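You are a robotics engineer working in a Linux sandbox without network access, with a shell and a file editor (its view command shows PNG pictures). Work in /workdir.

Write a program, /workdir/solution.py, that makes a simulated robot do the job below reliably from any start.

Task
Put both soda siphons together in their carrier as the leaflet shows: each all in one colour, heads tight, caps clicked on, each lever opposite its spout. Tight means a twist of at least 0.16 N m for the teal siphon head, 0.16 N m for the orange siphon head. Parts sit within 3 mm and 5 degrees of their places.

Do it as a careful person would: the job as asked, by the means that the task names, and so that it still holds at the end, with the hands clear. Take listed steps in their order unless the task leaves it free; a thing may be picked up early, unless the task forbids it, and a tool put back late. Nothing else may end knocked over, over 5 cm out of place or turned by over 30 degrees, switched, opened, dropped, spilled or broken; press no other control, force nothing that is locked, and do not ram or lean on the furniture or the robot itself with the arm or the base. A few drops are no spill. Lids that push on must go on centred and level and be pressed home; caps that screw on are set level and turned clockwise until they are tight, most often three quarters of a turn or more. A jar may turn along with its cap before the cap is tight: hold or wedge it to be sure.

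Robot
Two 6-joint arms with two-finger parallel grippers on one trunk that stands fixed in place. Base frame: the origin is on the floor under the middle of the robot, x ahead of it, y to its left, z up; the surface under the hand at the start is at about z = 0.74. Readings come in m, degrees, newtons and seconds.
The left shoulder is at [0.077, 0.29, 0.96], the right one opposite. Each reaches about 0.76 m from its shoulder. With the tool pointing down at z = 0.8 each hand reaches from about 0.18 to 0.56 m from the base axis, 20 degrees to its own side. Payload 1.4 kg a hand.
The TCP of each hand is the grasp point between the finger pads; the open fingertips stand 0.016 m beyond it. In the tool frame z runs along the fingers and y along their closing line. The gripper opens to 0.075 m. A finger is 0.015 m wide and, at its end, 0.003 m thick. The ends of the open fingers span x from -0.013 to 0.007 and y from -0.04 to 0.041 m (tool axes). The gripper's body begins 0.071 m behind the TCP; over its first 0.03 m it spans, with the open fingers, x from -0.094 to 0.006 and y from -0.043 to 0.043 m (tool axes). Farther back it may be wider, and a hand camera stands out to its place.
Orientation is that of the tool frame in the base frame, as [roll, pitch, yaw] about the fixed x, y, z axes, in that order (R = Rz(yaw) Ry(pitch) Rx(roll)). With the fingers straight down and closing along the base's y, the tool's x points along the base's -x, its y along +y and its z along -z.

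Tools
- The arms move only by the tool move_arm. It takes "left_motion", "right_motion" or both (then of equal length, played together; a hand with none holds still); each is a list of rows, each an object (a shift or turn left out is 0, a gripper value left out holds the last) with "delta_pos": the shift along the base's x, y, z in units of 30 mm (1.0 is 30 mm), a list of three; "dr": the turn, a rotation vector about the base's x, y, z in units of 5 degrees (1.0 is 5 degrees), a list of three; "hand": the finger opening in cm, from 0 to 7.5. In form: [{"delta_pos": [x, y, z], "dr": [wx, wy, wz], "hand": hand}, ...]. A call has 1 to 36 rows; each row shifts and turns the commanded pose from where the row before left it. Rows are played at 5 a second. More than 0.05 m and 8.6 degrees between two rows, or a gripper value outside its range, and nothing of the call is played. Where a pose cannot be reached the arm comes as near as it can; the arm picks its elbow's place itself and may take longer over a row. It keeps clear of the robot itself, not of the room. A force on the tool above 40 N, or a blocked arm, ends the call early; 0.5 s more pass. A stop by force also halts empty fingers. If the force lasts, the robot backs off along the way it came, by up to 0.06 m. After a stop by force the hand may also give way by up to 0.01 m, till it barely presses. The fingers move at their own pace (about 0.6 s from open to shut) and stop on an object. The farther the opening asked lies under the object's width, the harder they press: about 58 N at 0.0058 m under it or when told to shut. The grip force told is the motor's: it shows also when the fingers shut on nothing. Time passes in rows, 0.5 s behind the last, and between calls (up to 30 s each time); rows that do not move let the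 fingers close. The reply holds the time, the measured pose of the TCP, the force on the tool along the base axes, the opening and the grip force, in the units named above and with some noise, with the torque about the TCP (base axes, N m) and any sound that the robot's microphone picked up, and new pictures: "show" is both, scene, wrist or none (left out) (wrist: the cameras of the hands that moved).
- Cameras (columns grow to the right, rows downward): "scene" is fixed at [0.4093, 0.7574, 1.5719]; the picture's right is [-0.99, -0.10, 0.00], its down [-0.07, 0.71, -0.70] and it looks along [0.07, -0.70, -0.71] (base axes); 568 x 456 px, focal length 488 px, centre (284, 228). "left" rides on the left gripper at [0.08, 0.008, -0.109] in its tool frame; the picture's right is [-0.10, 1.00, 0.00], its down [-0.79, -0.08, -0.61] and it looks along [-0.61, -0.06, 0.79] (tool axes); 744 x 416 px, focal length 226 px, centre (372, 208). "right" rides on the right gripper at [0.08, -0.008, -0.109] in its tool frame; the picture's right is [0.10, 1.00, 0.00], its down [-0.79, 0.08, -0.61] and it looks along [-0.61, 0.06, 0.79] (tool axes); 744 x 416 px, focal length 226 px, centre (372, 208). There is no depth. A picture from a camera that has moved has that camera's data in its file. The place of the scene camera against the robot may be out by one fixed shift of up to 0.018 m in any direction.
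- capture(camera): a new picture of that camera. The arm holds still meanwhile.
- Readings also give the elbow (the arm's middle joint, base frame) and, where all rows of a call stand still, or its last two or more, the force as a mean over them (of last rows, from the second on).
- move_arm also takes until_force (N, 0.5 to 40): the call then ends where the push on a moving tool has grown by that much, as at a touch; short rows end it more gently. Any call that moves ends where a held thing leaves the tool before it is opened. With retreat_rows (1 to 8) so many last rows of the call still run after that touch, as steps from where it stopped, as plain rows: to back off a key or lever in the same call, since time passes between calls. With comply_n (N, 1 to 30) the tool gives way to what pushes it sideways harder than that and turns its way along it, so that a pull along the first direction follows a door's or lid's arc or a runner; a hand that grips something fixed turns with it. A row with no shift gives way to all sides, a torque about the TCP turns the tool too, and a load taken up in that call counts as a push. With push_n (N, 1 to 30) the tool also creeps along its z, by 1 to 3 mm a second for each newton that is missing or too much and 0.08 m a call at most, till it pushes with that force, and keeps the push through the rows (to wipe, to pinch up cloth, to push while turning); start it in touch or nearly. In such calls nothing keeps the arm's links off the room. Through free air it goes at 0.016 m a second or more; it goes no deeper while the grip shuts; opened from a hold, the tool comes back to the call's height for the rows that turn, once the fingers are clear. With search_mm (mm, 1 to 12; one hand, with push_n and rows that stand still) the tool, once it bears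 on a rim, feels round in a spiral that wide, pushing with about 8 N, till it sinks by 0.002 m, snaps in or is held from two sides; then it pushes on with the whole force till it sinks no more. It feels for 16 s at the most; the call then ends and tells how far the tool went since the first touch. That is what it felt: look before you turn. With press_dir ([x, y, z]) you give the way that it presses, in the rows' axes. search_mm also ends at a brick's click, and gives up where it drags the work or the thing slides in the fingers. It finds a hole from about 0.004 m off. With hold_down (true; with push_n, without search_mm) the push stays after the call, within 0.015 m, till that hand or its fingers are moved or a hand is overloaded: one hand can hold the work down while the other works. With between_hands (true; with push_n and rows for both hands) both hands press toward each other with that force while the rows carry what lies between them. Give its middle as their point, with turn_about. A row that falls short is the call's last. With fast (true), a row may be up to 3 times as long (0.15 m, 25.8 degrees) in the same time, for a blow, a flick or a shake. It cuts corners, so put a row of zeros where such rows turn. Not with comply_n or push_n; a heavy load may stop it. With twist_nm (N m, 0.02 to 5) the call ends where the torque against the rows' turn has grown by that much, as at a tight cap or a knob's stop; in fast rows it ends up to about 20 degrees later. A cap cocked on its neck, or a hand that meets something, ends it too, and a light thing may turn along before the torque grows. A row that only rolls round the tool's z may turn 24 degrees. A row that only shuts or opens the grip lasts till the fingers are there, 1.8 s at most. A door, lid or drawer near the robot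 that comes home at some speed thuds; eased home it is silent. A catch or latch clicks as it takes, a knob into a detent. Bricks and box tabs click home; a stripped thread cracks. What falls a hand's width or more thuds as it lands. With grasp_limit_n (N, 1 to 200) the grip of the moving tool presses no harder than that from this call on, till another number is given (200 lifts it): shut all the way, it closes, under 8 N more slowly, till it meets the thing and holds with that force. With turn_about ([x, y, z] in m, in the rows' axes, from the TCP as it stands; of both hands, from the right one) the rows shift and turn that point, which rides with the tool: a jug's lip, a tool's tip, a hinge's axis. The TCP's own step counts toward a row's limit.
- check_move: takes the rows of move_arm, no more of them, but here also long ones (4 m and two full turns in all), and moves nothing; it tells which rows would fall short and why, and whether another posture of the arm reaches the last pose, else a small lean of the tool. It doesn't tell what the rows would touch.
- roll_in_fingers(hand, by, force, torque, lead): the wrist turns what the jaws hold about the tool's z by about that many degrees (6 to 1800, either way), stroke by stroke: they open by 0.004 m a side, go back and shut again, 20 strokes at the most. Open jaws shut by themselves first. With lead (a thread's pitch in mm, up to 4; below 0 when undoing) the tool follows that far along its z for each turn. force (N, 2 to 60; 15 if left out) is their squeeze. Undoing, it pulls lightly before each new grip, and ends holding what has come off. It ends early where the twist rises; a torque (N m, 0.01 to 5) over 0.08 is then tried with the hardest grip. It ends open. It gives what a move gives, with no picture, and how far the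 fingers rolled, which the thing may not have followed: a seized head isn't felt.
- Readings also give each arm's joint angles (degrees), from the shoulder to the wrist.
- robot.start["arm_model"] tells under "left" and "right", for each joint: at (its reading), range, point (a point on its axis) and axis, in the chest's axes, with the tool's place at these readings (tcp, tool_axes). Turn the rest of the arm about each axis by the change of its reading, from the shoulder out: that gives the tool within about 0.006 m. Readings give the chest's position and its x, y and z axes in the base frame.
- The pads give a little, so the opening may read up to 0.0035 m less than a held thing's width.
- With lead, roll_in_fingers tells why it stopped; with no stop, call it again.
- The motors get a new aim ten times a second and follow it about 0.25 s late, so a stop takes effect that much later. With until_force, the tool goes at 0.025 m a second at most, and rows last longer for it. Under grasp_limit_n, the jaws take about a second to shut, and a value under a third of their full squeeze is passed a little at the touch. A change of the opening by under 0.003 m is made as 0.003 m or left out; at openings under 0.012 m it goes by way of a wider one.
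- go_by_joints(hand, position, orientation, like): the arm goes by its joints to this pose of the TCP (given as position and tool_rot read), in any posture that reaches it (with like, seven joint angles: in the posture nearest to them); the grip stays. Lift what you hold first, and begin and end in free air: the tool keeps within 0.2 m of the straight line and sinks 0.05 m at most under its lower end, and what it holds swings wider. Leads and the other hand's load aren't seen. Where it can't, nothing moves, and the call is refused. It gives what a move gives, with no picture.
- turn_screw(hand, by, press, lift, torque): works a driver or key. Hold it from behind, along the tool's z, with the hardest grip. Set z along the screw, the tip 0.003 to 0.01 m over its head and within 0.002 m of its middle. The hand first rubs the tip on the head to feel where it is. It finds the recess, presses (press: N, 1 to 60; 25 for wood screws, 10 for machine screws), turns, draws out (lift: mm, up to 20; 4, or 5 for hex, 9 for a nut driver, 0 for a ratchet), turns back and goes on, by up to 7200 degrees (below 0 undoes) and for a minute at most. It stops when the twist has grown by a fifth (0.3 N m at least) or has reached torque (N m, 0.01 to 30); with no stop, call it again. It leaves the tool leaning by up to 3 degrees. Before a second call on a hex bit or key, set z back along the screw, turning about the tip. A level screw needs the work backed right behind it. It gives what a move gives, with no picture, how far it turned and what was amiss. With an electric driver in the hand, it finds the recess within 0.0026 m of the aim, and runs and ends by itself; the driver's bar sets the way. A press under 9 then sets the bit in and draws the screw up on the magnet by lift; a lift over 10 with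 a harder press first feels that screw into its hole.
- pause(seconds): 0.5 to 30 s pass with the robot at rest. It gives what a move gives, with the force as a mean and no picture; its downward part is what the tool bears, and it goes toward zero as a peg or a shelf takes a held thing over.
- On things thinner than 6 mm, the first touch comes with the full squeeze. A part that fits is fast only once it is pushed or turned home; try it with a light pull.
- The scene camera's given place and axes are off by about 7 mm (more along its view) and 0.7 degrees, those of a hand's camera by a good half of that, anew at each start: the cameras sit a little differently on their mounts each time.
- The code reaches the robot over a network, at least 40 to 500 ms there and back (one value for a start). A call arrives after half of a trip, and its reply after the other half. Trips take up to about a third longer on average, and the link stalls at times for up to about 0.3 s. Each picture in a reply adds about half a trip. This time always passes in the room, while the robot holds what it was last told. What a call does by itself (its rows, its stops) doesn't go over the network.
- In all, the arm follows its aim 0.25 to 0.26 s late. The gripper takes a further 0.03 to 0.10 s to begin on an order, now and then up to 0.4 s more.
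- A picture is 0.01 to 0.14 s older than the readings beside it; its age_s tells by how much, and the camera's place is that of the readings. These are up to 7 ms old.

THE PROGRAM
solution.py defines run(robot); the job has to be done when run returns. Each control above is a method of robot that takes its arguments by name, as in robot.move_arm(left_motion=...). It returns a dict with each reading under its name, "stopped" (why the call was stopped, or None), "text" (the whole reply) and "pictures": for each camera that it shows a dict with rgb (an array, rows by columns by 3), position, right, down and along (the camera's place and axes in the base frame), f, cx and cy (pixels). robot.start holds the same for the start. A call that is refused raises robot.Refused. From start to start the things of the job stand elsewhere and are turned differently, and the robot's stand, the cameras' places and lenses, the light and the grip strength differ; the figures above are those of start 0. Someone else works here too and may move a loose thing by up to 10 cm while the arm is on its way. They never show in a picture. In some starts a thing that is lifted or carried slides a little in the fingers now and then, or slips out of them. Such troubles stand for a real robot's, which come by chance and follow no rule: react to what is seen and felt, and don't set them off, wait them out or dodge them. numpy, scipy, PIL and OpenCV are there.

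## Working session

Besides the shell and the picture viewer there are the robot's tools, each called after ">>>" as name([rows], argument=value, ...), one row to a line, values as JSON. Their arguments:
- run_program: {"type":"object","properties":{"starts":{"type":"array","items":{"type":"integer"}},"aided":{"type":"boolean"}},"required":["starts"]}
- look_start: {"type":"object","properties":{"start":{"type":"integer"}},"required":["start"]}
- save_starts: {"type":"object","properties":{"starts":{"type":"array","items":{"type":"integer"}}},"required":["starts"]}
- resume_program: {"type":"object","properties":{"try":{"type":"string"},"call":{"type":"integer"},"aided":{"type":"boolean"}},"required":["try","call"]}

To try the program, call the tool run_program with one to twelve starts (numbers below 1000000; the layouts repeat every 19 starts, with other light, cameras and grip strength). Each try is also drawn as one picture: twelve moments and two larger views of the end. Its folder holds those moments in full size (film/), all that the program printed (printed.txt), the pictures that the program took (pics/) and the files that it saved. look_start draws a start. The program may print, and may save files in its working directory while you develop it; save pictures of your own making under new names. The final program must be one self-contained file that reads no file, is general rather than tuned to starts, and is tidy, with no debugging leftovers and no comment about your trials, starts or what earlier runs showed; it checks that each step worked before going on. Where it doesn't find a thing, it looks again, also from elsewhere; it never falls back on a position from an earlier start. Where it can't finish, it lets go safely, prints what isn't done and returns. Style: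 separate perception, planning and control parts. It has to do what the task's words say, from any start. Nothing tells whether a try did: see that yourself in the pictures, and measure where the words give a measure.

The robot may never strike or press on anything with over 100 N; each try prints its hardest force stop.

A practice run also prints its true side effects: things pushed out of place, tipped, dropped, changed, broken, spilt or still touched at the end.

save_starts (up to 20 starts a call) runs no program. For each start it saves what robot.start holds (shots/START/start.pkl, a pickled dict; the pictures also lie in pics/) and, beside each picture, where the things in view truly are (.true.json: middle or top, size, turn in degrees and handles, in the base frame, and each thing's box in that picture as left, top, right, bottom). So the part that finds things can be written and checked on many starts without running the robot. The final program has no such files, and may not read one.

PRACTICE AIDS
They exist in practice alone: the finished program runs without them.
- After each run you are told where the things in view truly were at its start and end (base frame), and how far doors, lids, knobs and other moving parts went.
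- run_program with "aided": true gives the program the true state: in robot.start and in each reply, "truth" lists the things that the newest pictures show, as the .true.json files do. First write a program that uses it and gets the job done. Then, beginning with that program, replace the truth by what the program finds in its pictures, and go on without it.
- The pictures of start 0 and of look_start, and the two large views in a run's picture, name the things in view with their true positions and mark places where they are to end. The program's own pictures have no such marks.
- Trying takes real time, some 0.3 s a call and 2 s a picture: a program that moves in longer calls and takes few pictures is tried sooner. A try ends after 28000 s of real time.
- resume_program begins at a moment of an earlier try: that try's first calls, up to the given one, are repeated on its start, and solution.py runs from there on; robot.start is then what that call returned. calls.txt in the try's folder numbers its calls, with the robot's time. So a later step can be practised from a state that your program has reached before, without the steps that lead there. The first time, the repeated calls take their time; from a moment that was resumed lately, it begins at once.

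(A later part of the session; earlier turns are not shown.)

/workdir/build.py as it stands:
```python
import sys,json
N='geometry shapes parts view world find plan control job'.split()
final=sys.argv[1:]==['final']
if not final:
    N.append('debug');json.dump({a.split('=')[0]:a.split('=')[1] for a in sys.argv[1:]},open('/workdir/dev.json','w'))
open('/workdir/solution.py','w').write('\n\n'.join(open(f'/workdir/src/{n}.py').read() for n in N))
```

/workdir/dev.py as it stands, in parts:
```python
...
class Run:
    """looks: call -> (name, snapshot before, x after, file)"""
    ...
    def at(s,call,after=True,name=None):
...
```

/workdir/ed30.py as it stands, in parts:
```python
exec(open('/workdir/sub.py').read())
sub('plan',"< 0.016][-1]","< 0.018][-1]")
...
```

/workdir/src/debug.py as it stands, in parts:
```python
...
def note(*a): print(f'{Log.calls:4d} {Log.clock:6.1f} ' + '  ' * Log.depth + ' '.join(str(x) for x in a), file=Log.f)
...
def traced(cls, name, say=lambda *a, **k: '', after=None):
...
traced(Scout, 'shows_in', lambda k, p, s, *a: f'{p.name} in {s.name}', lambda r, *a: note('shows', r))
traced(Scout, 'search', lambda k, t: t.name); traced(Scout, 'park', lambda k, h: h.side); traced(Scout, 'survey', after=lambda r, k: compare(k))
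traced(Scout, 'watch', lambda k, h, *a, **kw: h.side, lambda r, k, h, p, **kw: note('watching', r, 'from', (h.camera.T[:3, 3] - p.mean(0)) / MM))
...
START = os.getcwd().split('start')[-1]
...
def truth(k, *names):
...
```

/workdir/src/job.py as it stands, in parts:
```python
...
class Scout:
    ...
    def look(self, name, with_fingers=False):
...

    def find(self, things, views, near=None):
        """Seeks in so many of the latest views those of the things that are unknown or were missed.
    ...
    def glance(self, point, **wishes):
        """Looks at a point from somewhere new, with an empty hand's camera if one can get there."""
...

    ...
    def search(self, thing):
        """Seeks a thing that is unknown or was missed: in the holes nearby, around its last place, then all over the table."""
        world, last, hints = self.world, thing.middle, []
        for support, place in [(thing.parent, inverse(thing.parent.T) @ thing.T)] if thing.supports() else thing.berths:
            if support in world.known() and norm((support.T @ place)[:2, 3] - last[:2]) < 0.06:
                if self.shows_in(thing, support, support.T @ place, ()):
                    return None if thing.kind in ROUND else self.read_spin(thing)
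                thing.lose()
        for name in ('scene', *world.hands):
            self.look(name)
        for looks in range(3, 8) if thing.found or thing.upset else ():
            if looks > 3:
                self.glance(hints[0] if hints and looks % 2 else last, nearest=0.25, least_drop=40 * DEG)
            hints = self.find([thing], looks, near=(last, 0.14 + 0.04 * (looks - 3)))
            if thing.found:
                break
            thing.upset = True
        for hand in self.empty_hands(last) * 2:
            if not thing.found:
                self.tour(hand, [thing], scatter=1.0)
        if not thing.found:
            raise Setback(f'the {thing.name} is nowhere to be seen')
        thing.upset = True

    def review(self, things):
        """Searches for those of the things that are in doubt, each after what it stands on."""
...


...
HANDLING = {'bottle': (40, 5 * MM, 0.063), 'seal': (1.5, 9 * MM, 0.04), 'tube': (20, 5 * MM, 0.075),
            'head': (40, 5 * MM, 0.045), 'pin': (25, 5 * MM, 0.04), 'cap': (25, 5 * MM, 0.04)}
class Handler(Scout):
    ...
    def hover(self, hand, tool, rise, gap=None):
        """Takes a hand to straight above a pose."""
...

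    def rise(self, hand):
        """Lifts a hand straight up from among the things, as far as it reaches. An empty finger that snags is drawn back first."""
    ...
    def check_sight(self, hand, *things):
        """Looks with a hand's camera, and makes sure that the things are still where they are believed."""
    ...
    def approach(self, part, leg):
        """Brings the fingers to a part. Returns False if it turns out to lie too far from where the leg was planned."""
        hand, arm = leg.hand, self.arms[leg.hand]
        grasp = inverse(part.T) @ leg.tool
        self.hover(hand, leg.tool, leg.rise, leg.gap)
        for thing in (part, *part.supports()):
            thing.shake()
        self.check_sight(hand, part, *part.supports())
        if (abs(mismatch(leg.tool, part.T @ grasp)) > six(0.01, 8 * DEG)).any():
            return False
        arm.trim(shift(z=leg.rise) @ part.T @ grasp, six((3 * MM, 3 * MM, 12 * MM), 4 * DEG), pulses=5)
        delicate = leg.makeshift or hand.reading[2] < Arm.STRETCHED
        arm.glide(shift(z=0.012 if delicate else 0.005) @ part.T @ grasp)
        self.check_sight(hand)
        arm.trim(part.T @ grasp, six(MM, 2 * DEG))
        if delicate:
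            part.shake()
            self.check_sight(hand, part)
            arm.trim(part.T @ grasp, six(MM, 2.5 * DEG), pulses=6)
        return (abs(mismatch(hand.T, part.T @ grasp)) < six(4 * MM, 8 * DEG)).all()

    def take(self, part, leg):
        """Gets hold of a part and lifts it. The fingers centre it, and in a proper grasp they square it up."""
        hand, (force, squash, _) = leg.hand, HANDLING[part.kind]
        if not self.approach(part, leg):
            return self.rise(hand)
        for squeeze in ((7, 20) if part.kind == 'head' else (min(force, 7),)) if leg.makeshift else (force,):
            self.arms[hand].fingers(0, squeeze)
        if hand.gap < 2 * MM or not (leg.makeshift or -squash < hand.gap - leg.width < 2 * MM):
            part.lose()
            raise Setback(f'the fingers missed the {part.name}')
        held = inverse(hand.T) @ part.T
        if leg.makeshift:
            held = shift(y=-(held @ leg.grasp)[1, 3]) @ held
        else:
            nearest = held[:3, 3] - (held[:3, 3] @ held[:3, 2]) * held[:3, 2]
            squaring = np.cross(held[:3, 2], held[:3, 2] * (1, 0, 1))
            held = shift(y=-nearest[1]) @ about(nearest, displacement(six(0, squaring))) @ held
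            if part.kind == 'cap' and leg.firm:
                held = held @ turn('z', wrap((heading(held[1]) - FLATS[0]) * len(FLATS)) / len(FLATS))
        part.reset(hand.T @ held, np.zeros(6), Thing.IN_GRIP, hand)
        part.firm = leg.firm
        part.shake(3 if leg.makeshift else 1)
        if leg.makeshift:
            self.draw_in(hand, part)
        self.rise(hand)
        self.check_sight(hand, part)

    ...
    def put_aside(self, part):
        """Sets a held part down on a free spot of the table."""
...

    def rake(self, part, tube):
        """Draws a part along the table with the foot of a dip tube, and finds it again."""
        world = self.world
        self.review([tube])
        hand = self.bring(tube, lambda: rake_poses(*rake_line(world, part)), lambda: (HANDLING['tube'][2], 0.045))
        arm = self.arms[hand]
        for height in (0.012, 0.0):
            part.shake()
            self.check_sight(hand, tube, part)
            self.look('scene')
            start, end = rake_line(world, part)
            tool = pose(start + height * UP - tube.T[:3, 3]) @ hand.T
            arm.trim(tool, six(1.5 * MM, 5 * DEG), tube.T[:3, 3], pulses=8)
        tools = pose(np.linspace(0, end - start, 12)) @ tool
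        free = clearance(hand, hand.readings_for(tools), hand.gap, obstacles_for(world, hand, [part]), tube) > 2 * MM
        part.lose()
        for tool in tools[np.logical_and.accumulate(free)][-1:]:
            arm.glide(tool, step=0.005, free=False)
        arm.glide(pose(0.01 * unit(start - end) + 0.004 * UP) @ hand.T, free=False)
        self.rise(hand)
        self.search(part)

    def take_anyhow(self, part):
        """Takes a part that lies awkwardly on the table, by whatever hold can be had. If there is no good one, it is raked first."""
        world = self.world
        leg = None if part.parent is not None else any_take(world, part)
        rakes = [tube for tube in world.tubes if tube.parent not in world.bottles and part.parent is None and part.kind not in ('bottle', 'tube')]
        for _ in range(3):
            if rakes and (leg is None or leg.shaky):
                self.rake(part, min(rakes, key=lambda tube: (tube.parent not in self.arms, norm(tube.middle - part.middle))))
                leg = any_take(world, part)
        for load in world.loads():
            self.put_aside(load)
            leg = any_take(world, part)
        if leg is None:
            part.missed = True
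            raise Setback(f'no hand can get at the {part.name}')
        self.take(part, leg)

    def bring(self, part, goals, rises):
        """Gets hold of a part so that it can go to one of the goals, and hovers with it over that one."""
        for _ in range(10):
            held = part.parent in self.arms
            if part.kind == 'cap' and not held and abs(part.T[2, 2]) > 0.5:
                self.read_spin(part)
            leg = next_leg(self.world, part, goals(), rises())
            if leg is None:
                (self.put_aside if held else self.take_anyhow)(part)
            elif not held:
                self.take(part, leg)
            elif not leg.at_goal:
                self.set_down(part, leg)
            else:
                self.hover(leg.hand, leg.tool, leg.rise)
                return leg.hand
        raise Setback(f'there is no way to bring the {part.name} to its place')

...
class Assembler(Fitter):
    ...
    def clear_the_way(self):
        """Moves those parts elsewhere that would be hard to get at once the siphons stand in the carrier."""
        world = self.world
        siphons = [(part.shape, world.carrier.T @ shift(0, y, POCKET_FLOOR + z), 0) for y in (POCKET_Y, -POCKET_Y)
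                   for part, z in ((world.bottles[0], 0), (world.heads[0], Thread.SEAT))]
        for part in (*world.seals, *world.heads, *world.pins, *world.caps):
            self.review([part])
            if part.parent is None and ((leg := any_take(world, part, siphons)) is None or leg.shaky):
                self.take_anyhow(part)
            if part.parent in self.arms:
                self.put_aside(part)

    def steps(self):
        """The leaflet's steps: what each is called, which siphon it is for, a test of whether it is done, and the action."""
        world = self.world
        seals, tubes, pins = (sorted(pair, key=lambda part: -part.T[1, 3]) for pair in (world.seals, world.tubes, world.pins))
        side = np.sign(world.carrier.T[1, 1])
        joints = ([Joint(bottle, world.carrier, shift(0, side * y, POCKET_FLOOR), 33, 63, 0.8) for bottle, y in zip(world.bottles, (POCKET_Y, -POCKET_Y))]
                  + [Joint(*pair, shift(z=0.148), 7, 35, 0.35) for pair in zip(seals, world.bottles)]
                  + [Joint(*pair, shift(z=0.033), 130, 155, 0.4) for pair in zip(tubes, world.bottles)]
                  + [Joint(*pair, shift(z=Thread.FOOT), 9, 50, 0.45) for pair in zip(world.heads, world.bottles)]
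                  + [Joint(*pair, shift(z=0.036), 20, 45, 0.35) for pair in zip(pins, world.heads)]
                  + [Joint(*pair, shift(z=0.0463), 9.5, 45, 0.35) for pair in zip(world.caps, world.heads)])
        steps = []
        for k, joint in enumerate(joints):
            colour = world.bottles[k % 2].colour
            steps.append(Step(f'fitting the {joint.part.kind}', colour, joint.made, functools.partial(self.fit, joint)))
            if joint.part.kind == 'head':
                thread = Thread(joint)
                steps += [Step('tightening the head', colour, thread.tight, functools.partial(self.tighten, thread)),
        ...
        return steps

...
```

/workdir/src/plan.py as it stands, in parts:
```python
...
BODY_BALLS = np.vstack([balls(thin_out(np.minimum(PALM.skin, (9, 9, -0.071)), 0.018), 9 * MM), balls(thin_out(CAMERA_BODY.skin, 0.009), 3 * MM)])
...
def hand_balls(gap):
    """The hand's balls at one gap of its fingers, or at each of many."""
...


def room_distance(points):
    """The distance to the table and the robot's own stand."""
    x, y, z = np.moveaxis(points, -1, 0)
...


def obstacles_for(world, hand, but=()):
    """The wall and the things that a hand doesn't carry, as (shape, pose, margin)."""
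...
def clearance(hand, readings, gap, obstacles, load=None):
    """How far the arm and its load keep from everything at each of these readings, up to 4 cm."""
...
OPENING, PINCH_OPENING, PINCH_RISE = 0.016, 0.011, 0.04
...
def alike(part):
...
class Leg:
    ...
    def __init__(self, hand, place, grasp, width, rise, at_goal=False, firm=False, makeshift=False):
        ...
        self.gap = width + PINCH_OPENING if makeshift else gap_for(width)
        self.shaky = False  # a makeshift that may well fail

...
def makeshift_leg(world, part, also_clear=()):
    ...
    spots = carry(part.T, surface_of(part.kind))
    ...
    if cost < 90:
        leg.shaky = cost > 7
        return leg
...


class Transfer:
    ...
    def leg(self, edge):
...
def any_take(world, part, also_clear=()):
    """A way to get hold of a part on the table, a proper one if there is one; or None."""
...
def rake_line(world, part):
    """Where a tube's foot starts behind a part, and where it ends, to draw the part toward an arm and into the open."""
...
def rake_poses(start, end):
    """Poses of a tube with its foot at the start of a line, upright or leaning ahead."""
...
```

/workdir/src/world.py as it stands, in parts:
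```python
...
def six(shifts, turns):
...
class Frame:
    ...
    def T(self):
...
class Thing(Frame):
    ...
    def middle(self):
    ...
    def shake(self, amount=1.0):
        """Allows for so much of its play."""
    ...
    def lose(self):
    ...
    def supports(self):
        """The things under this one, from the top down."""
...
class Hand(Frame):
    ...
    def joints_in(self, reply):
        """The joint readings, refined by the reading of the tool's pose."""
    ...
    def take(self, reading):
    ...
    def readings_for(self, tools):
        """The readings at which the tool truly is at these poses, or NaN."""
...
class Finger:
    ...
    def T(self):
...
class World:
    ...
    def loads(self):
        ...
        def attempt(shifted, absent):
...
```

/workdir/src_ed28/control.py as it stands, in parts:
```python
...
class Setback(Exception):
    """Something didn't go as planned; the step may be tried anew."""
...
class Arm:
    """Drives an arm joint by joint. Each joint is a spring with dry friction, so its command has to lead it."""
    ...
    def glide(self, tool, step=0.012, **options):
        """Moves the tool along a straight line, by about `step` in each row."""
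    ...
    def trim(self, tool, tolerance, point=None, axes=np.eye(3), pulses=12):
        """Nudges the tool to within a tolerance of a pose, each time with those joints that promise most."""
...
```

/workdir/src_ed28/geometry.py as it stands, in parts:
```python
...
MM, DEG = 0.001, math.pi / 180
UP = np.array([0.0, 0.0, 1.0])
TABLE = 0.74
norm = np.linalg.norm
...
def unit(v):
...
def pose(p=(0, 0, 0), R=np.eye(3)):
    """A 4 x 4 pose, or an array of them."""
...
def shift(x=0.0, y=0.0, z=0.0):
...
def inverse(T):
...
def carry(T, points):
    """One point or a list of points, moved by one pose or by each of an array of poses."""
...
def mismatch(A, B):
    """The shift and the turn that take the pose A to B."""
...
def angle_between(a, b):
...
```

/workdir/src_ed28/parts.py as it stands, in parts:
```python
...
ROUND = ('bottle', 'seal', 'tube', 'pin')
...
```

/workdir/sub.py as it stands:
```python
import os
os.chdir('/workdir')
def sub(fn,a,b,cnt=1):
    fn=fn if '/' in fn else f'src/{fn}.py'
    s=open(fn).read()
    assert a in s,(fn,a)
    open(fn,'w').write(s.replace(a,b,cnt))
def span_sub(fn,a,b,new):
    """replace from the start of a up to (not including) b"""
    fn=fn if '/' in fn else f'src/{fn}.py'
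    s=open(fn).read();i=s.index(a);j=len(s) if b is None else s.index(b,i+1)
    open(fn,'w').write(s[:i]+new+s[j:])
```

```bash
cd /workdir && sed -n '/def set_down/,/def put_aside/p' src/job.py; for s in 223 242 261; do sed -n '/search orange cap/,/raked to/p' runs/035_start$s/log.txt | cut -c1-260; done; grep -h "SETBACK" -B6 runs/035_start280/log.txt | cut -c1-200
```

```text
    def set_down(self, part, leg):
        """Puts a held part on the table; one that has shifted out of sight is let go a little higher."""
        hand, arm = leg.hand, self.arms[leg.hand]
        self.hover(hand, leg.tool, leg.rise)
        self.check_sight(hand)
        arm.glide(shift(z=7 * MM) @ leg.place @ inverse(part.T) @ hand.T, free=not part.missed)
        self.check_sight(hand)
        if not part.missed:
            arm.trim(shift(z=MM) @ leg.place @ inverse(part.T) @ hand.T, six((5 * MM, 5 * MM, 1.2 * MM), (1.5 * DEG, 1.5 * DEG, 4 * DEG)), part.middle)
        drop = carry(leg.place, part.shape.solids[0].skin)[:, 2].min() - TABLE
        landing = pose((part.middle - carry(leg.place, part.shape.middle)) * (1, 1, 0) - drop * UP) @ leg.place
        self.release(hand, part, None, Thing.SLIDES)
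        part.reset(landing, 2 * Thing.SLIDES + (abs(landing[2, 2]) < 0.5) * six(0.2 * MM, DEG), Thing.SLIDES)
        part.upset = True
        self.rise(hand)
        self.check_sight(hand, part)

    def put_aside(self, part):
  53  113.5       search orange cap
  54  113.5         look scene cam 0.8mm 0.03deg wcarrier:303/99 obottle:99/99 bstand:120/99 wtube:46/99^1.2 wtube:58/98 thead:68/98 ohead:72/99 tcap:39/99 rseal:34/99 bpin:30/99 bpin:32/99
  55  113.5         look left cam 0.7mm 0.12deg obottle:206/99
  56  113.5         look right cam 0.1mm 0.00deg wtube:367/99
  56  113.5         find orange cap ['0.37/90', '0.37/90', '0.37/90', '0.35/90', '0.35/180', '0.34/0'] [ 0.66 -0.51  0.76]
  56  113.5         trial 0.46 [0.71 0.71 0.  ]
  56  113.5         trial 0.47 [-0.71 -0.71  0.  ]
  56  113.5         trial 0.38 [0.87 0.5  0.  ]
  56  113.5         trial 0.41 [0.97 0.26 0.  ]
  56  113.5         trial 0.50 [ 0.  0. -1.]
  56  113.5         trial 0.48 [0. 0. 1.]
  56  113.5     raked to [ 0.67 -0.49  0.75] [ 0. -0. -1.]
  54  124.3       search orange cap
  55  124.3         look scene cam 0.2mm 0.01deg wcarrier:361/99 tbottle:140/99 obottle:141/99 bstand:140/99 wtube:63/99^5.0 wtube:63/99 thead:78/99 ohead:86/98 tcap:42/99 rseal:38/99 rseal:45/99 bpin:34/99 bpin:34/99
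  56  124.3         look left cam 0.5mm 0.11deg obottle:237/99^1.4
  57  124.3         look right cam 0.2mm 0.01deg wtube:393/99^3.5
  57  124.3         find orange cap ['0.44/90', '0.44/90', '0.42/90', '0.42/90', '0.41/180', '0.40/0'] [ 0.67 -0.52  0.76]
  57  124.3         trial 0.37 [0.71 0.71 0.  ]
  57  124.3         trial 0.41 [0.87 0.5  0.  ]
  57  124.3         trial 0.47 [0.5  0.87 0.  ]
  57  124.3         trial 0.50 [0.97 0.26 0.  ]
  57  124.3         trial 0.52 [ 0.  0. -1.]
  57  124.3         trial 0.50 [0. 0. 1.]
  57  124.3     raked to [ 0.69 -0.5   0.75] [ 0. -0. -1.]
  56  135.5       search orange cap
  57  135.5         look scene cam 0.1mm 0.01deg wcarrier:344/98 tbottle:307/99 obottle:218/99 bstand:114/99 wtube:94/99^1.1 wtube:88/99 thead:80/99 ohead:85/99 tcap:56/99 rseal:63/99 rseal:76/99 bpin:52/99 bpin:45/99
  58  135.5         look left cam 1.0mm 0.12deg obottle:211/99
  59  135.5         look right cam 0.0mm 0.00deg wtube:375/99
  59  135.5         find orange cap ['0.39/90', '0.38/90', '0.38/90', '0.37/90', '0.37/180', '0.35/0'] [ 0.69 -0.47  0.76]
  59  135.5         trial 0.72 [-0.87 -0.5   0.  ]
  59  135.5         trial 0.72 [-0.97 -0.26  0.  ]
  59  135.5         trial 0.66 [0.87 0.5  0.  ]
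  59  135.5         trial 0.73 [0.71 0.71 0.  ]
  59  135.5         trial 0.58 [ 0.  0. -1.]
  59  135.5         trial 0.72 [0. 0. 1.]
  59  135.5     raked to [ 0.69 -0.48  0.75] [ 0.71  0.7  -0.  ]
  75  171.8   search orange cap
  76  171.8     look scene cam 0.2mm 0.01deg wcarrier:344/98 tbottle:307/99 obottle:219/99 bstand:116/99^2.7 wtube:33/98 wtube:90/99^2.7 thead:82/99 ohead:94/99 tcap:56/99 ocap:40/99 rseal:63/99 rseal:75/99 bpin:52/99 bpin:45/99 MISSED:orange cap
  77  171.8     look left cam 0.2mm 0.01deg obottle:211/99 MISSED:orange cap
  78  171.8     look right cam 0.4mm 0.03deg wcarrier:201/95 tbottle:88/99 obottle:45/98 bstand:283/98 wtube:248/99 MISSED:orange cap
  78  171.8     find orange cap ['0.49/180', '0.49/0', '0.49/90', '0.48/90', '0.47/90', '0.46/90', '0.38/90', '0.37/90', '0.32/90', '0.31/90'] [ 0.68 -0.49  0.77]
  78  171.8     trial 0.29 [ 0.  0. -1.]
  78  171.8     trial 0.60 [0. 0. 1.]
  78  171.8     trial 0.39 [-0.5   0.87  0.  ]
  78  171.8     trial 0.36 [ 0.5  -0.87  0.  ]
  78  171.8     trial 0.40 [-0.71  0.71  0.  ]
  78  171.8     trial 0.34 [ 0.71 -0.71  0.  ]
  78  171.8     trial 0.25 [-0.87 -0.5   0.  ]
  78  171.8     trial 0.19 [-0.97 -0.26  0.  ]
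  78  171.8     trial 0.20 [0.87 0.5  0.  ]
  78  171.8     trial 0.30 [-0.71 -0.71  0.  ]
  79  171.8 look scene cam 0.1mm 0.01deg wcarrier:344/98 tbottle:307/99 obottle:219/99 bstand:114/99 wtube:36/97 wtube:92/99 thead:82/99 ohead:94/99 tcap:56/99 ocap:39/99 rseal:63/99 rseal:75/99 bpin:52/99 bpin:45/98
  79  171.8 TRUTH dip tube [0.515, -0.305, 0.819] yaw -78.0 tilt 0 [0.748, 0.89] {}
  79  171.8 TRUTH dip tube [0.301, -0.5, 0.746] yaw -60.0 tilt 88 [0.733, 0.76] {}
  79  171.8 TRUTH teal lever cap [0.474, -0.223, 0.754] yaw -171.0 tilt 0 [0.74, 0.767] {}
  79  171.8 TRUTH orange lever cap [0.695, -0.482, 0.754] yaw -67.0 tilt 0 [0.74, 0.767] {}
  79  171.8 TRUTH tube stand [0.522, -0.336, 0.769] yaw -78.0 tilt 0 [0.74, 0.798] {}
  79  171.8 STEP tube_up
  79  171.8   take white tube right lean 83 at [ 0.24 -0.54  0.74] q [-22.  40. 105.  36.  -4.  47.]
  82  184.8     run right 17 rows miss [-0.   0.2  0.2  0.   0.1  0.1] [-1.3  0.6 -1.7  0.3  0.3  0.1]
  83  184.8     look right cam 1.0mm 0.24deg tbottle:172/99^2.9 bstand:69/98 wtube:328/99 thead:317/98^1.1 ohead:252/99 rseal:34/99^2.2 rseal:92/99^2.2 bpin:81/99^1.7
  83  184.8     trim 0 calls [-1.2 -1.5  1.4 -0.5  0.5  0.3] -> [-1.2 -1.5  1.4 -0.5  0.5  0.3] True
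  84  188.4     run right 7 rows miss [-0.   0.2 -0.2  0.2  0.1 -0.2] [-0.2  0.6 -0.5  0.2  0.1 -0.2]
  85  188.4     look right cam 1.1mm 0.23deg tbottle:50/99^1.1 wtube:444/96^1.2 thead:531/97^1.6 ohead:372/98^1.2 rseal:114/99^1.3 bpin:96/99^1.1
  86  190.6     trim 1 calls [ 0.5 -0.6 -4.2 -0.1 -0.4  0.1] -> [ 0.3 -0.0  0.2 -0.1 -0.5 -0.1] True
  87  193.2     fingers (0, 20) 16.5
  88  196.3     run right 8 rows miss [ 0.  -0.1  0.6 -0.2 -0.1 -0. ] [-2.5  0.9 -1.1  0.0  0.3 -0.0]
  89  196.3     look right cam 0.6mm 0.16deg tbottle:171/99^1.4 wtube:390/99 thead:303/99 ohead:263/99 rseal:88/99 bpin:81/99 bpin:32/99
  92  205.4   run right 22 rows miss [ 0.1  0.2  0.6 -0.3 -0.2 -0.1] [-0.9  0.5 -5.9 -0.0  0.6 -0.1]
  93  205.4   look right cam 0.5mm 0.19deg wtube:391/99
  94  205.4   look scene cam 0.2mm 0.01deg wcarrier:344/98 tbottle:307/99 obottle:219/99 bstand:114/99 wtube:134/99 wtube:92/99 thead:78/99 ohead:93/99 tcap:56/99 ocap:40/99 rseal:63/99 rseal:75/99 bpin:52/99 bpin:45/99
  94  205.4   TUBE [ 0.6  -0.19  1.  ] 1.7665178070365057
  94  205.4   TRUTH dip tube [0.515, -0.305, 0.819] yaw -78.0 tilt 0 [0.748, 0.89] {}
  94  205.4   TRUTH dip tube [0.595, -0.192, 1.0] yaw -60.0 tilt 2 [0.928, 1.071] {}
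  94  205.4   TRUTH tube stand [0.522, -0.336, 0.769] yaw -78.0 tilt 0 [0.74, 0.798] {}
  94  205.4   put_aside 
  94  205.4     set_down white tube right lean 82 at [ 0.26 -0.14  0.74] q [48. 54. 78. 51. -0.  8.]
  97  214.7       run right 20 rows miss [-0.   0.2 -0.4  0.2  0.1  0.1] [0.7 0.6 0.1 0.0 0.1 0.0]
  98  214.7       look right cam 1.6mm 0.14deg wcarrier:558/99^2.0 wtube:391/99 rseal:75/99^1.5 bpin:135/99^1.7
  99  217.8       run right 5 rows miss [ 0.1 -0.2  0.5 -0.4  0.1 -0.2] [-1.5 -0.2 -0.7  0.1  0.1 -0.1]
 100  217.8       look right cam 0.9mm 0.11deg wcarrier:408/99^1.0 wtube:390/99 bpin:186/99
 101  219.7       trim 1 calls [ 1.7  0.1 -5.2 -0.2 -0.1  0.2] -> [ 1.1  0.1  0.2 -0.1 -0.1 -0.2] True
 102  220.9       fingers (0.0325,) 32.5
 103  223.4       run right 5 rows miss [-0.   0.2  0.4 -0.2  0.  -0. ] [-1.5 -1.5 -3.0 -0.3  0.3 -0.0]
 104  223.4       look right cam 0.3mm 0.12deg wcarrier:546/99 wtube:361/99 rseal:32/99 rseal:33/99 bpin:140/99
 104  223.4 END 08:16:54
  87  178.9       run right 40 rows miss [-0.1  0.3 -1.1 -0.1  0.1 -0. ] [ 3.5 -2.5  4.1 -0.2 -0.8 -0.1]
  88  178.9       look right cam 0.7mm 0.33deg wcarrier:116/98^2.4 ocap:205/99^3.6
  91  182.9       trim 3 calls [-2.7  6.9  1.4 -0.1 -0.1 -6.9] -> [ 0.6  0.4 -0.0 -3.0 -1.5 -3.1] True
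  92  185.1       run right 4 rows miss [ 0.   0.2  0.1  0.1 -0.  -0. ] [-1.4  0.6 -3.4  0.2  0.4 -0.0]
  93  185.1       look right cam 1.3mm 0.07deg wcarrier:32/99^1.4 ocap:154/99^1.7
  94  186.8         TEXT ['stopped in row 2 (right hand): the force on the tool passed its limit at 40 N (the readings are from after the stop); the commanded pose is now the measured one']
  96  189.0       SETBACK stopped in row 2 (right hand): the force on the tool passed its limit at 40 N (the readings are from after the stop); the commanded pose is now the measured one
--
 102  204.9     run right 32 rows miss [-0.1  0.   0.8 -0.3  0.3 -0.1] [-2.8 -2.8 -2.9 -0.2  0.6 -0.2]
 103  204.9     look right cam 1.5mm 0.25deg wcarrier:432/98^2.9 obottle:225/98^3.8 wtube:330/99 rseal:117/99^2.7 bpin:114/99^2.2
 103  204.9     trim 0 calls [-0.4 -0.1  1.0 -0.7 -0.0  0.5] -> [-0.4 -0.1  1.0 -0.7 -0.0  0.5] True
 104  208.2     run right 7 rows miss [ 0.   0.2 -0.3 -0.1  0.1 -0.2] [ 0.5  1.5 -0.8  0.2 -0.0 -0.2]
 105  208.2     look right cam 1.4mm 0.03deg wcarrier:141/99^1.5 obottle:144/99^1.5 wtube:424/99^1.2 rseal:154/99^1.4 bpin:188/99^1.4
 106  209.8       TEXT ['stopped in row 2 (right hand): the force on the tool passed its limit at 40 N (the readings are from after the stop); the commanded pose is now the measured one']
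 108  212.0     SETBACK stopped in row 2 (right hand): the force on the tool passed its limit at 40 N (the readings are from after the stop); the commanded pose is now the measured one
```

```bash
cd /workdir && cat dev.py v.py | head -120
```

```text
import pickle,sys,json,os,time,glob
for _n in 'geometry shapes parts view world find plan control job'.split():
    exec(compile(open(f'/workdir/src/{_n}.py').read(),f'/workdir/src/{_n}.py','exec'))
_s=open('/workdir/src/debug.py').read()
exec(_s[_s.index('def mmdeg'):_s.index('class Spy')])
from PIL import Image,ImageDraw
np.set_printoptions(precision=2,suppress=True,linewidth=170)
def draw(view,items,sc=2,crop=None,rot=True,block=(),label=None,count=400):
    im=Image.fromarray(np.clip(view.rgb,0,255).astype(np.uint8))
    l,t,r,b=[int(v) for v in (crop if crop is not None else (0,0,*view.size))]
    im=im.crop((l,t,r,b)).resize((int((r-l)*sc),int((b-t)*sc)),Image.BICUBIC);d=ImageDraw.Draw(im)
    os_=[Outline(view,s,T,count=count) for s,T in items]
    if os_: drop_hidden(view,os_,[(s,T,0) for s,T in list(items)+list(block)])
    for o in os_:
        for u,rim in zip(o.pixels,o.rim):
            x,y=(u+0.5-[l,t])*sc
            d.rectangle((x-.5,y-.5,x+.5,y+.5),fill=(0,255,0) if rim else (0,120,255))
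    im=im.rotate(180) if rot else im
    if label is not None: ImageDraw.Draw(im).text((3,3),str(label),fill=(255,255,0))
    return im
def grid(ims,cols,fn='/workdir/v/a.png'):
    w=max(i.width for i in ims);h=max(i.height for i in ims)
    M=Image.new('RGB',(w*cols,h*((len(ims)+cols-1)//cols)))
    for k,i in enumerate(ims): M.paste(i,(k%cols*w,k//cols*h))
    M.save(fn)
def around(view,X,r):
    u,z=view.project(np.array(X));k=r*view.f/z
    return (u[0]-k,u[1]-k,u[0]+k,u[1]+k),k
def loadpic(png):
    j=json.load(open(png[:-4]+'.json'));j['rgb']=np.array(Image.open(png).convert('RGB'));return j
def truth_poses(tr):
    out=[]
    for t in tr:
        n=t['name'].split();kind=n[-1];col=n[0] if n[0] in('teal','orange') else None
        c=np.array(t['centre']);yaw=t['yaw']*DEG
        if kind=='leaflet': T=pose([c[0],c[1],TABLE])@turn('z',yaw+math.pi/2)@shift(x=-0.0965)
        elif kind=='carrier': T=pose([c[0],c[1],TABLE])@turn('z',yaw+math.pi/2)
        elif kind=='cap': T=pose([c[0],c[1],TABLE])@turn('z',yaw-math.pi/2)@shift(x=0.015)
        elif kind=='head': T=pose(c)@turn('z',yaw-math.pi/2)@turn('y',math.pi/2)@turn('z',70*DEG)@shift(-0.0155,0,-0.028)
        else: T=pose([c[0],c[1],t['foot_top_z'][0]])@turn('z',yaw)
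        out.append((kind,col,T))
    return out
def seed(w,tr,sig=1.0):
    for kind,col,T in truth_poses(tr):
        t=next(t for t in w.things if t.kind==kind and not t.found and col in(None,t.colour))
        if kind=='carrier': w.table_edge=T[1,3]-0.64
        t.reset(T,Thing.SLIDES*sig*(6 if kind in('head','cap') else 1),Thing.SLIDES)
def show(w,v,sc=1,crop=None,label=None,marks=True):
    v.T=v.camera.T
    return draw(v,[(t.shape,t.T) for t in w.known()] if marks else [],sc,crop,v.name!='scene',[(s,T) for s,T,m in w.robot_bodies(v)],label)
def zoom(w,v,X,r,size=400,label=None,marks=True):
    v.T=v.camera.T;c,k=around(v,X,r);c=[int(x) for x in c];c[2]=c[0]+int(2*k);c[3]=c[1]+int(2*k)
    return show(w,v,size/int(2*k),c,label,marks)
class Stub:
    Refused=ValueError
    def __init__(s,start): s.start=start
class Run:
    """looks: call -> (name, snapshot before, x after, file)"""
    def __init__(s,run):
        run=sorted(glob.glob(f'/workdir/runs/{run}*'))[0].split('/')[-1]
        s.name=run;s.R=list(records(run));s.k=Assembler(Stub(s.R[0][2]));s.w=s.k.world
        s.looks=[r for r in s.R if r[1]=='look']
        s.calls={r[0]:r for r in s.R if r[1]=='call'}
    def at(s,call,after=True,name=None):
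        r=[r for r in s.looks if r[0]<=call and name in(None,r[2])][-1]
        restore(s.k,r[3])
        if after: s.w.belief.x=r[4].copy()
        p=dict(r[5]);p['rgb']=cv2.imdecode(p['rgb'],1)
        v=s.w.view_of(r[2],p);v.call=r[0];return v
    def thing(s,name,i=0): return [t for t in s.w.things if name in t.name][i]
"""v.py run scale cols call[b] ...   whole pictures;  v.py run z:thing[:i]:radius_mm[:dz] cols call..  zoom"""
exec(open('/workdir/dev.py').read())
r=Run(sys.argv[1]);ims=[]
for c in sys.argv[4:]:
    v=r.at(int(c.rstrip('bn')),'b' not in c);m='n' not in c
    if sys.argv[2][0]=='z':
        _,name,i,rad,dz,size=(sys.argv[2].split(':')+['0','400'][len(sys.argv[2].split(':'))-4:])
        t=r.thing(name.replace('_',' '),int(i));ims.append(zoom(r.w,v,carry(t.T,t.shape.middle*[0,0,1]+[0,0,float(dz)*MM]),float(rad)*MM,int(size),f'{v.call} {v.name}',m))
    else: ims.append(show(r.w,v,float(sys.argv[2]),None,f'{v.call} {v.name}',m))
grid(ims,int(sys.argv[3]))
```

```bash
cd /workdir && cat > t94.py <<'EOF'
exec(open('/workdir/dev.py').read())
import re
for d in sorted(glob.glob('runs/035_start*')):
    name=d.split('/')[-1];r=Run(name);L=open(d+'/log.txt').read().split('\n')
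    for i,l in enumerate(L):
        if ('SETBACK stopped' in l) or (' trim 12 calls' in l) or (' fingers (0, 20)' in l) or ' fingers (0.032' in l:
            c=int(l.split()[0]); c0=c-2 if 'SETBACK' in l else c-1 if 'fingers' in l else c
            v=r.at(c0);w=r.w;h=w.hands['right'] if v.name!='left' else w.hands['left']
            h.take(h.joints_in(r.calls[c0][4]));h.gap=r.calls[c0][4][h.side+'_finger_gap']
            own=hand_balls(h.gap);low=carry(h.T,own[:,:3])[:,2]-own[:,3]
            nb=len(BODY_BALLS)
            if low[nb:].min()-TABLE<0.03:
                t=min(w.tubes,key=lambda t:norm(t.middle-h.T[:3,3]))
                tr=[(x['centre'][2],x['tilt']) for x in r.calls[c0][4].get('truth',[]) if 'dip' in x['name'] and x['tilt']>45]
                print(name[4:],c,l[12:60].strip(),f'| fingers low {(low[nb:].min()-TABLE)/MM:.1f} body {(low[:nb].min()-TABLE)/MM:.1f} tilt {angle_between(h.T[:3,2],-UP)/DEG:.0f} tube z {t.middle[2]:.4f} lean {t.lean/DEG:.0f}',tr,r.calls[c0][4][h.side+'_wrist_force'])
EOF
python3 t94.py; sed -n '/take orange cap/,/SETBACK/p' runs/035_start280/log.txt | head -3 | cut -c1-200
```

```text
start212 67 fingers (0.032600000000000004,) 32.5 | fingers low 3.8 body 45.8 tilt 20 tube z 0.7485 lean 88 [(0.748, 88)] [2.1, 1.3, 0.5]
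start212 85 fingers (0, 20) 16.6 | fingers low 2.9 body 58.5 tilt 13 tube z 0.7468 lean 88 [(0.746, 88)] [-0.6, -0.2, 1.4]
start212 110 trim 12 calls [ 0.8  0.1 -4.2 -0.0 -0.4  0 | fingers low 8.7 body 34.3 tilt 28 tube z 0.7499 lean 88 [(0.749, 91)] [1.5, -2.0, 1.6]
start212 111 fingers (0.0324,) 32.4 | fingers low 8.7 body 34.3 tilt 28 tube z 0.7499 lean 88 [(0.749, 91)] [1.5, -2.0, 1.6]
start217 75 trim 12 calls [ 1.0  0.9 -4.8  0.0 -0.3  0 | fingers low 6.2 body 3.9 tilt 49 tube z 0.7700 lean 88 [(0.771, 88)] [0.2, 0.2, 1.4]
start217 76 fingers (0.0325,) 32.4 | fingers low 6.2 body 3.9 tilt 49 tube z 0.7700 lean 88 [(0.771, 88)] [0.2, 0.2, 1.4]
start217 89 fingers (0, 20) 16.5 | fingers low 2.3 body 59.8 tilt 12 tube z 0.7468 lean 87 [(0.746, 88)] [2.2, 1.4, 1.1]
start217 107 fingers (0.0325,) 32.4 | fingers low 5.9 body 61.4 tilt 13 tube z 0.7481 lean 88 [(0.751, 89)] [2.5, 0.6, -1.0]
start222 66 fingers (0.032299999999999995,) 32.7 | fingers low 3.7 body 32.9 tilt 26 tube z 0.7476 lean 88 [(0.749, 88)] [-1.1, -0.8, 0.9]
start222 77 fingers (0, 20) 16.7 | fingers low 2.4 body 70.4 tilt 6 tube z 0.7467 lean 88 [(0.746, 88)] [-0.8, -1.4, 0.6]
start222 92 fingers (0.0327,) 32.7 | fingers low 2.3 body 68.5 tilt 7 tube z 0.7469 lean 88 [(0.747, 89)] [-1.8, 0.6, 0.4]
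start223 75 trim 12 calls [ 1.0 -0.6 -4.9 -0.2 -0.2 | fingers low 3.9 body 46.1 tilt 20 tube z 0.7509 lean 87 [(0.75, 87)] [1.2, -0.3, 1.9]
start223 76 fingers (0.0324,) 32.4 | fingers low 3.9 body 46.1 tilt 20 tube z 0.7509 lean 87 [(0.75, 87)] [1.2, -0.3, 1.9]
start223 91 SETBACK stopped in row 4 (right hand): the | fingers low 3.8 body 8.7 tilt 52 tube z 0.8194 lean 2 [(0.746, 88)] [0.1, -0.2, 1.6]
start223 105 fingers (0, 20) 16.4 | fingers low 2.5 body 72.2 tilt 5 tube z 0.7469 lean 87 [(0.746, 88)] [-0.7, -0.5, 1.9]
start223 121 SETBACK stopped in row 2 (right hand): the | fingers low 2.7 body 71.2 tilt 6 tube z 0.7472 lean 88 [(0.747, 88)] [-0.1, -0.6, 2.4]
start223 137 SETBACK stopped in row 2 (right hand): the | fingers low 2.6 body 71.3 tilt 5 tube z 0.7464 lean 88 [(0.747, 88)] [-0.3, 0.2, 1.3]
start223 152 fingers (0.0324,) 32.4 | fingers low 2.7 body 71.2 tilt 6 tube z 0.7466 lean 88 [(0.747, 88)] [-3.1, 2.4, 0.6]
start227 77 trim 12 calls [ 0.3 -0.3 -4.9  0.1 -0.2 -0 | fingers low 3.6 body 24.9 tilt 30 tube z 0.7510 lean 89 [(0.752, 90)] [1.6, -1.6, 1.5]
start227 78 fingers (0.0329,) 32.8 | fingers low 3.6 body 24.9 tilt 30 tube z 0.7510 lean 89 [(0.752, 90)] [1.6, -1.6, 1.5]
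start227 170 fingers (0.0329,) 32.9 | fingers low 9.2 body 44.3 tilt 23 tube z 0.7549 lean 86 [(0.747, 88), (0.76, 93)] [0.7, -1.4, -1.7]
start227 194 trim 12 calls [ 2.3 -0.7 -4.0 -0.0 -0.5 | fingers low 3.0 body 28.9 tilt 28 tube z 0.7472 lean 88 [(0.747, 88), (0.747, 88)] [-2.2, 0.7, 2.2]
start227 195 fingers (0, 20) 16.9 | fingers low 3.0 body 28.9 tilt 28 tube z 0.7472 lean 88 [(0.747, 88), (0.747, 88)] [-2.2, 0.7, 2.2]
start227 265 fingers (0.0329,) 32.9 | fingers low 4.7 body 30.2 tilt 28 tube z 0.7469 lean 88 [(0.749, 88), (0.747, 88)] [0.5, 0.1, -0.2]
start227 287 trim 12 calls [ 2.4 -2.1 -7.6  0.1 -0.5 -0 | fingers low 3.8 body 49.2 tilt 40 tube z 0.7467 lean 87 [(0.747, 88), (0.747, 88)] [9.5, 0.5, 1.8]
start227 324 trim 12 calls [ 2.0 -1.2 -3.8  0.2 -0.5 -0.0 | fingers low 2.0 body 70.1 tilt 6 tube z 0.7468 lean 88 [(0.747, 88), (0.747, 88)] [-2.4, -0.4, 1.4]
start227 325 fingers (0, 20) 16.9 | fingers low 2.0 body 70.1 tilt 6 tube z 0.7468 lean 88 [(0.747, 88), (0.747, 88)] [-2.4, -0.4, 1.4]
start227 340 fingers (0.0329,) 32.9 | fingers low 2.0 body 70.5 tilt 6 tube z 0.7468 lean 88 [(0.747, 88), (0.747, 88)] [1.4, -0.5, 0.7]
start242 76 trim 12 calls [-0.6 -1.5 -7.9 -3.0  0.0 | fingers low 3.6 body 28.0 tilt 28 tube z 0.7567 lean 88 [(0.753, 89)] [-0.7, 1.9, 3.9]
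start242 77 fingers (0.0325,) 32.4 | fingers low 3.6 body 28.0 tilt 28 tube z 0.7567 lean 88 [(0.753, 89)] [-0.7, 1.9, 3.9]
start242 115 fingers (0, 20) 16.5 | fingers low 3.1 body 60.5 tilt 12 tube z 0.7468 lean 86 [(0.746, 88)] [-0.2, -0.4, 0.9]
start242 130 fingers (0.0325,) 32.4 | fingers low 2.7 body 58.9 tilt 13 tube z 0.7469 lean 87 [(0.747, 88)] [2.9, 3.2, 1.8]
start261 67 fingers (0.0325,) 32.7 | fingers low 3.9 body 30.9 tilt 27 tube z 0.7476 lean 87 [(0.749, 88)] [-1.5, -0.3, -0.1]
start261 87 fingers (0, 20) 16.5 | fingers low 2.3 body 71.7 tilt 5 tube z 0.7467 lean 87 [(0.746, 88)] [-2.3, -0.3, -0.3]
start261 102 fingers (0.0325,) 32.5 | fingers low 3.3 body 72.5 tilt 5 tube z 0.7476 lean 88 [(0.747, 88)] [-1.1, -2.5, 0.8]
start280 80 trim 12 calls [ 0.5 -1.9 -3.3  0.1 -0.2 | fingers low 4.3 body 47.2 tilt 20 tube z 0.7500 lean 88 [(0.749, 88)] [0.0, 1.3, 0.3]
start280 81 fingers (0.032600000000000004,) 32.6 | fingers low 4.3 body 47.2 tilt 20 tube z 0.7500 lean 88 [(0.749, 88)] [0.0, 1.3, 0.3]
start280 96 SETBACK stopped in row 2 (right hand): the | fingers low 1.0 body 6.0 tilt 52 tube z 0.8192 lean 0 [(0.746, 88)] [-0.4, 0.3, -0.3]
start280 108 SETBACK stopped in row 2 (right hand): the f | fingers low 2.8 body 72.3 tilt 5 tube z 0.7468 lean 87 [(0.746, 88)] [-0.4, 1.1, 1.9]
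start280 119 fingers (0, 20) 16.6 | fingers low 3.3 body 73.4 tilt 5 tube z 0.7468 lean 87 [(0.746, 88)] [1.7, 1.5, -0.5]
start280 134 fingers (0.032600000000000004,) 32.6 | fingers low 2.5 body 71.8 tilt 5 tube z 0.7472 lean 88 [(0.747, 88)] [2.7, 1.8, 1.0]
start299 68 fingers (0.0325,) 32.5 | fingers low 3.7 body 30.0 tilt 28 tube z 0.7483 lean 87 [(0.749, 89)] [0.5, 1.2, 0.4]
start299 101 fingers (0, 20) 16.7 | fingers low 2.4 body 72.3 tilt 5 tube z 0.7467 lean 87 [(0.746, 88)] [0.1, -0.2, -0.3]
start299 116 fingers (0.0327,) 32.6 | fingers low 3.0 body 71.4 tilt 6 tube z 0.7480 lean 88 [(0.747, 89)] [0.3, 0.1, 0.5]
start318 67 fingers (0.032600000000000004,) 32.4 | fingers low 3.7 body 29.8 tilt 28 tube z 0.7484 lean 88 [(0.749, 88)] [0.7, 1.7, 1.2]
start318 113 fingers (0, 20) 16.8 | fingers low 2.0 body 71.0 tilt 5 tube z 0.7468 lean 88 [(0.746, 88)] [-0.1, 0.7, 0.5]
start318 128 fingers (0.032799999999999996,) 32.6 | fingers low 3.7 body 71.7 tilt 6 tube z 0.7476 lean 88 [(0.748, 88)] [-1.2, -0.5, -0.1]
start337 64 fingers (0.032600000000000004,) 32.4 | fingers low 3.7 body 45.2 tilt 20 tube z 0.7487 lean 87 [(0.749, 87)] [2.7, 4.7, 0.4]
start337 97 fingers (0, 20) 16.8 | fingers low 2.4 body 72.9 tilt 5 tube z 0.7468 lean 87 [(0.746, 88)] [-1.8, -1.4, 0.0]
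start337 112 fingers (0.032799999999999996,) 32.9 | fingers low 2.1 body 70.9 tilt 5 tube z 0.7469 lean 88 [(0.748, 89)] [0.7, -0.6, -0.5]
start356 83 fingers (0.032600000000000004,) 32.4 | fingers low 3.5 body 45.5 tilt 19 tube z 0.7484 lean 88 [(0.747, 87)] [0.3, -0.3, 0.8]
start356 130 fingers (0, 20) 16.6 | fingers low 2.1 body 71.8 tilt 5 tube z 0.7467 lean 88 [(0.746, 88)] [0.7, 0.2, 1.5]
start356 145 fingers (0.032600000000000004,) 32.6 | fingers low 3.2 body 73.6 tilt 5 tube z 0.7467 lean 88 [(0.747, 88)] [0.8, -0.9, -0.3]
  83  165.7     take orange cap right lean 52 at [ 0.69 -0.5   0.74] q [-23.  73.  52.   7.  27.  19.]
  87  178.9       run right 40 rows miss [-0.1  0.3 -1.1 -0.1  0.1 -0. ] [ 3.5 -2.5  4.1 -0.2 -0.8 -0.1]
  88  178.9       look right cam 0.7mm 0.33deg wcarrier:116/98^2.4 ocap:205/99^3.6
```

```bash
cd /workdir && cat > ed31.py <<'EOF'
exec(open('/workdir/sub.py').read())
sub('plan',"leg.shaky = cost > 7","leg.shaky = cost > 7 and part.kind not in ROUND")
sub('plan',"self.shaky = False  # a makeshift that may well fail","self.shaky = False  # so poor a makeshift that the part, unless it would topple, had better be raked nearer")
sub('plan',"""def room_distance(""","""def off_table(tool, gap):
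    \"\"\"A pose of the tool, raised if need be so that the fingertips keep off the table.\"\"\"
    lowest = carry(tool, hand_balls(gap)[len(BODY_BALLS):, :3])[:, 2].min()
    return shift(z=max(TABLE + 5 * MM - lowest, 0)) @ tool


def room_distance(""")
span_sub('job',"        grasp = inverse(part.T) @ leg.tool\n","    def take(self","""        grasp = inverse(part.T) @ leg.tool

        def target(height=0.0):
            return shift(z=height) @ off_table(part.T @ grasp, leg.gap)

        self.hover(hand, leg.tool, leg.rise, leg.gap)
        for thing in (part, *part.supports()):
            thing.shake()
        self.check_sight(hand, part, *part.supports())
        if (abs(mismatch(leg.tool, part.T @ grasp)) > six(0.01, 8 * DEG)).any():
            return False
        arm.trim(shift(z=leg.rise) @ part.T @ grasp, six((3 * MM, 3 * MM, 12 * MM), 4 * DEG), pulses=5)
        delicate = leg.makeshift or hand.reading[2] < Arm.STRETCHED
        arm.glide(target(0.012 if delicate else 0.005))
        self.check_sight(hand)
        arm.trim(target(), six(MM, 2 * DEG))
        if delicate:
            part.shake()
            self.check_sight(hand, part)
            arm.trim(target(), six(MM, 2.5 * DEG), pulses=6)
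        return (abs(mismatch(hand.T, target())) < six(4 * MM, 8 * DEG)).all()

""")
span_sub('job',"        hand, arm = leg.hand, self.arms[leg.hand]\n        self.hover(hand, leg.tool, leg.rise)\n","        drop = carry(leg.place","""        hand, arm = leg.hand, self.arms[leg.hand]

        def target(height=0.0):
            return shift(z=height) @ off_table(shift(z=MM) @ leg.place @ inverse(part.T) @ hand.T, hand.gap + OPENING)

        self.hover(hand, leg.tool, leg.rise)
        self.check_sight(hand)
        arm.glide(target(6 * MM), free=not part.missed)
        self.check_sight(hand)
        if not part.missed:
            arm.trim(target(), six((5 * MM, 5 * MM, 1.2 * MM), (1.5 * DEG, 1.5 * DEG, 4 * DEG)), part.middle, pulses=8)
""")
sub('job',"""        if not thing.found:
            raise Setback(f'the {thing.name} is nowhere to be seen')
        thing.upset = True
""","""        thing.upset |= thing.found
        if thing.found and thing.kind in HANDLING and thing.kind != 'bottle':
            self.look_closer(thing)
        if not thing.found:
            raise Setback(f'the {thing.name} is nowhere to be seen')

    def look_closer(self, part):
        \"\"\"Finds a small part anew from nearby; from afar, its ways to rest look much alike.\"\"\"
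        point, part.found = part.middle, False
        for drop in (25 * DEG, 50 * DEG):
            self.glance(point, least_drop=drop)
        self.find([part], 5, near=(point, 0.05))
""")
sub('debug',"traced(Scout, 'search', lambda k, t: t.name);","traced(Scout, 'search', lambda k, t: t.name); traced(Scout, 'look_closer', lambda k, t: f'{t.middle} {t.T[:3, 2]}', lambda r, k, t: note('closer', t.found, t.middle, t.T[:3, 2]));")
EOF
python3 ed31.py && sed -n '/def search/,/def review/p' src/job.py
```

```text
    def search(self, thing):
        """Seeks a thing that is unknown or was missed: in the holes nearby, around its last place, then all over the table."""
        world, last, hints = self.world, thing.middle, []
        for support, place in [(thing.parent, inverse(thing.parent.T) @ thing.T)] if thing.supports() else thing.berths:
            if support in world.known() and norm((support.T @ place)[:2, 3] - last[:2]) < 0.06:
                if self.shows_in(thing, support, support.T @ place, ()):
                    return None if thing.kind in ROUND else self.read_spin(thing)
                thing.lose()
        for name in ('scene', *world.hands):
            self.look(name)
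        for looks in range(3, 8) if thing.found or thing.upset else ():
            if looks > 3:
                self.glance(hints[0] if hints and looks % 2 else last, nearest=0.25, least_drop=40 * DEG)
            hints = self.find([thing], looks, near=(last, 0.14 + 0.04 * (looks - 3)))
            if thing.found:
                break
            thing.upset = True
        for hand in self.empty_hands(last) * 2:
            if not thing.found:
                self.tour(hand, [thing], scatter=1.0)
        thing.upset |= thing.found
        if thing.found and thing.kind in HANDLING and thing.kind != 'bottle':
            self.look_closer(thing)
        if not thing.found:
            raise Setback(f'the {thing.name} is nowhere to be seen')

    def look_closer(self, part):
        """Finds a small part anew from nearby; from afar, its ways to rest look much alike."""
        point, part.found = part.middle, False
        for drop in (25 * DEG, 50 * DEG):
            self.glance(point, least_drop=drop)
        self.find([part], 5, near=(point, 0.05))

    def review(self, things):
```

```bash
cd /workdir && cat > ed32.py <<'EOF'
exec(open('/workdir/sub.py').read())
span_sub('job',"    def rake(self","    def bring(self","""    def rake(self, part, tube):
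        \"\"\"Draws a part along the table with the foot of a dip tube, and finds it again.\"\"\"
        world = self.world
        self.review([tube])
        hand = self.bring(tube, lambda: rake_poses(*rake_line(world, part)), lambda: (HANDLING['tube'][2], 0.045))
        arm = self.arms[hand]
        for height in (0.012, 0.0):
            part.shake()
            self.check_sight(hand, tube, part)
            self.look('scene')
            start, end = rake_line(world, part)
            arm.trim(pose(start + height * UP - tube.T[:3, 3]) @ hand.T, six(1.5 * MM, 5 * DEG), tube.T[:3, 3], pulses=8)
        tools = pose(np.linspace(0, end - tube.T[:3, 3], 12)) @ hand.T
        free = clearance(hand, hand.readings_for(tools), hand.gap, obstacles_for(world, hand, [part]), tube) > 2 * MM
        part.lose()
        for tool in tools[np.logical_and.accumulate(free)][-1:]:
            arm.glide(tool, step=0.005, free=False)
        arm.glide(pose(0.01 * unit(start - end) + 0.004 * UP) @ hand.T, free=False)
        self.rise(hand)
        self.search(part)
        self.put_aside(tube)
        self.look_closer(part)
        self.review([part])

    def take_anyhow(self, part):
        \"\"\"Takes a part that lies awkwardly on the table, by whatever hold can be had; for want of a fair one, rakes it instead.\"\"\"
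        world, on_table = self.world, part.parent is None
        leg = any_take(world, part) if on_table else None
        tubes = [tube for tube in world.tubes if tube.parent not in world.bottles]
        if (leg is None or leg.shaky) and on_table and tubes and part.kind not in ('bottle', 'tube'):
            return self.rake(part, min(tubes, key=lambda tube: norm(tube.middle - part.middle)))
        if leg is None:
            part.missed = True
            raise Setback(f'no hand can get at the {part.name}')
        self.take(part, leg)

""")
span_sub('job',"        for part in (*world.seals, *world.heads, *world.pins, *world.caps):\n            self.review","    def steps(self)","""        for part in (*world.seals, *world.heads, *world.pins, *world.caps):
            for _ in range(4):
                for load in world.loads():
                    self.put_aside(load)
                self.review([part])
                leg = any_take(world, part, siphons)
                if leg is not None and not leg.shaky:
                    break
                self.take_anyhow(part)

""")
EOF
python3 ed32.py && cat > e15.py <<'EOF'
def script(k):
    """raking, then taking the raked part and the lying tube; drops of caps and pins"""
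    k.attempt(k.survey,False);w=k.world;lay=int(START)%19;ok=True
    part=max((*w.heads,*w.pins,*w.caps),key=lambda p:p.middle[0]);truth(k,part.kind)
    ok=any(k.attempt(k.clear_the_way,i>0 or not ok) for i in range(3))
    def move(part):
        def action():
            k.review([part]);truth(k,part.kind)
            for _ in range(3):
                if part.parent not in k.arms: k.take_anyhow(part)
            k.put_aside(part);truth(k,part.kind);note('NOW',part.middle,part.T[:3,2])
        return action
    parts=[part,max(w.tubes,key=lambda t:t.lean)] if lay==14 else [w.caps[0],w.pins[0],w.seals[0]]
    for p in parts:
        ok=any(k.attempt(move(p),i>0 or not ok) for i in range(4))
EOF
python3 build.py script=e15.py cap=900 drop=$(for s in 209 210 211 213 214 215 216 218; do echo -n "$s:cap,$s:pin,$s:seal,"; done) && cat dev.json
```

```text
{"script": "e15.py", "cap": "900", "drop": "209:cap,209:pin,209:seal,210:cap,210:pin,210:seal,211:cap,211:pin,211:seal,213:cap,213:pin,213:seal,214:cap,214:pin,214:seal,215:cap,215:pin,215:seal,216:cap,216:pin,216:seal,218:cap,218:pin,218:seal,"}
```

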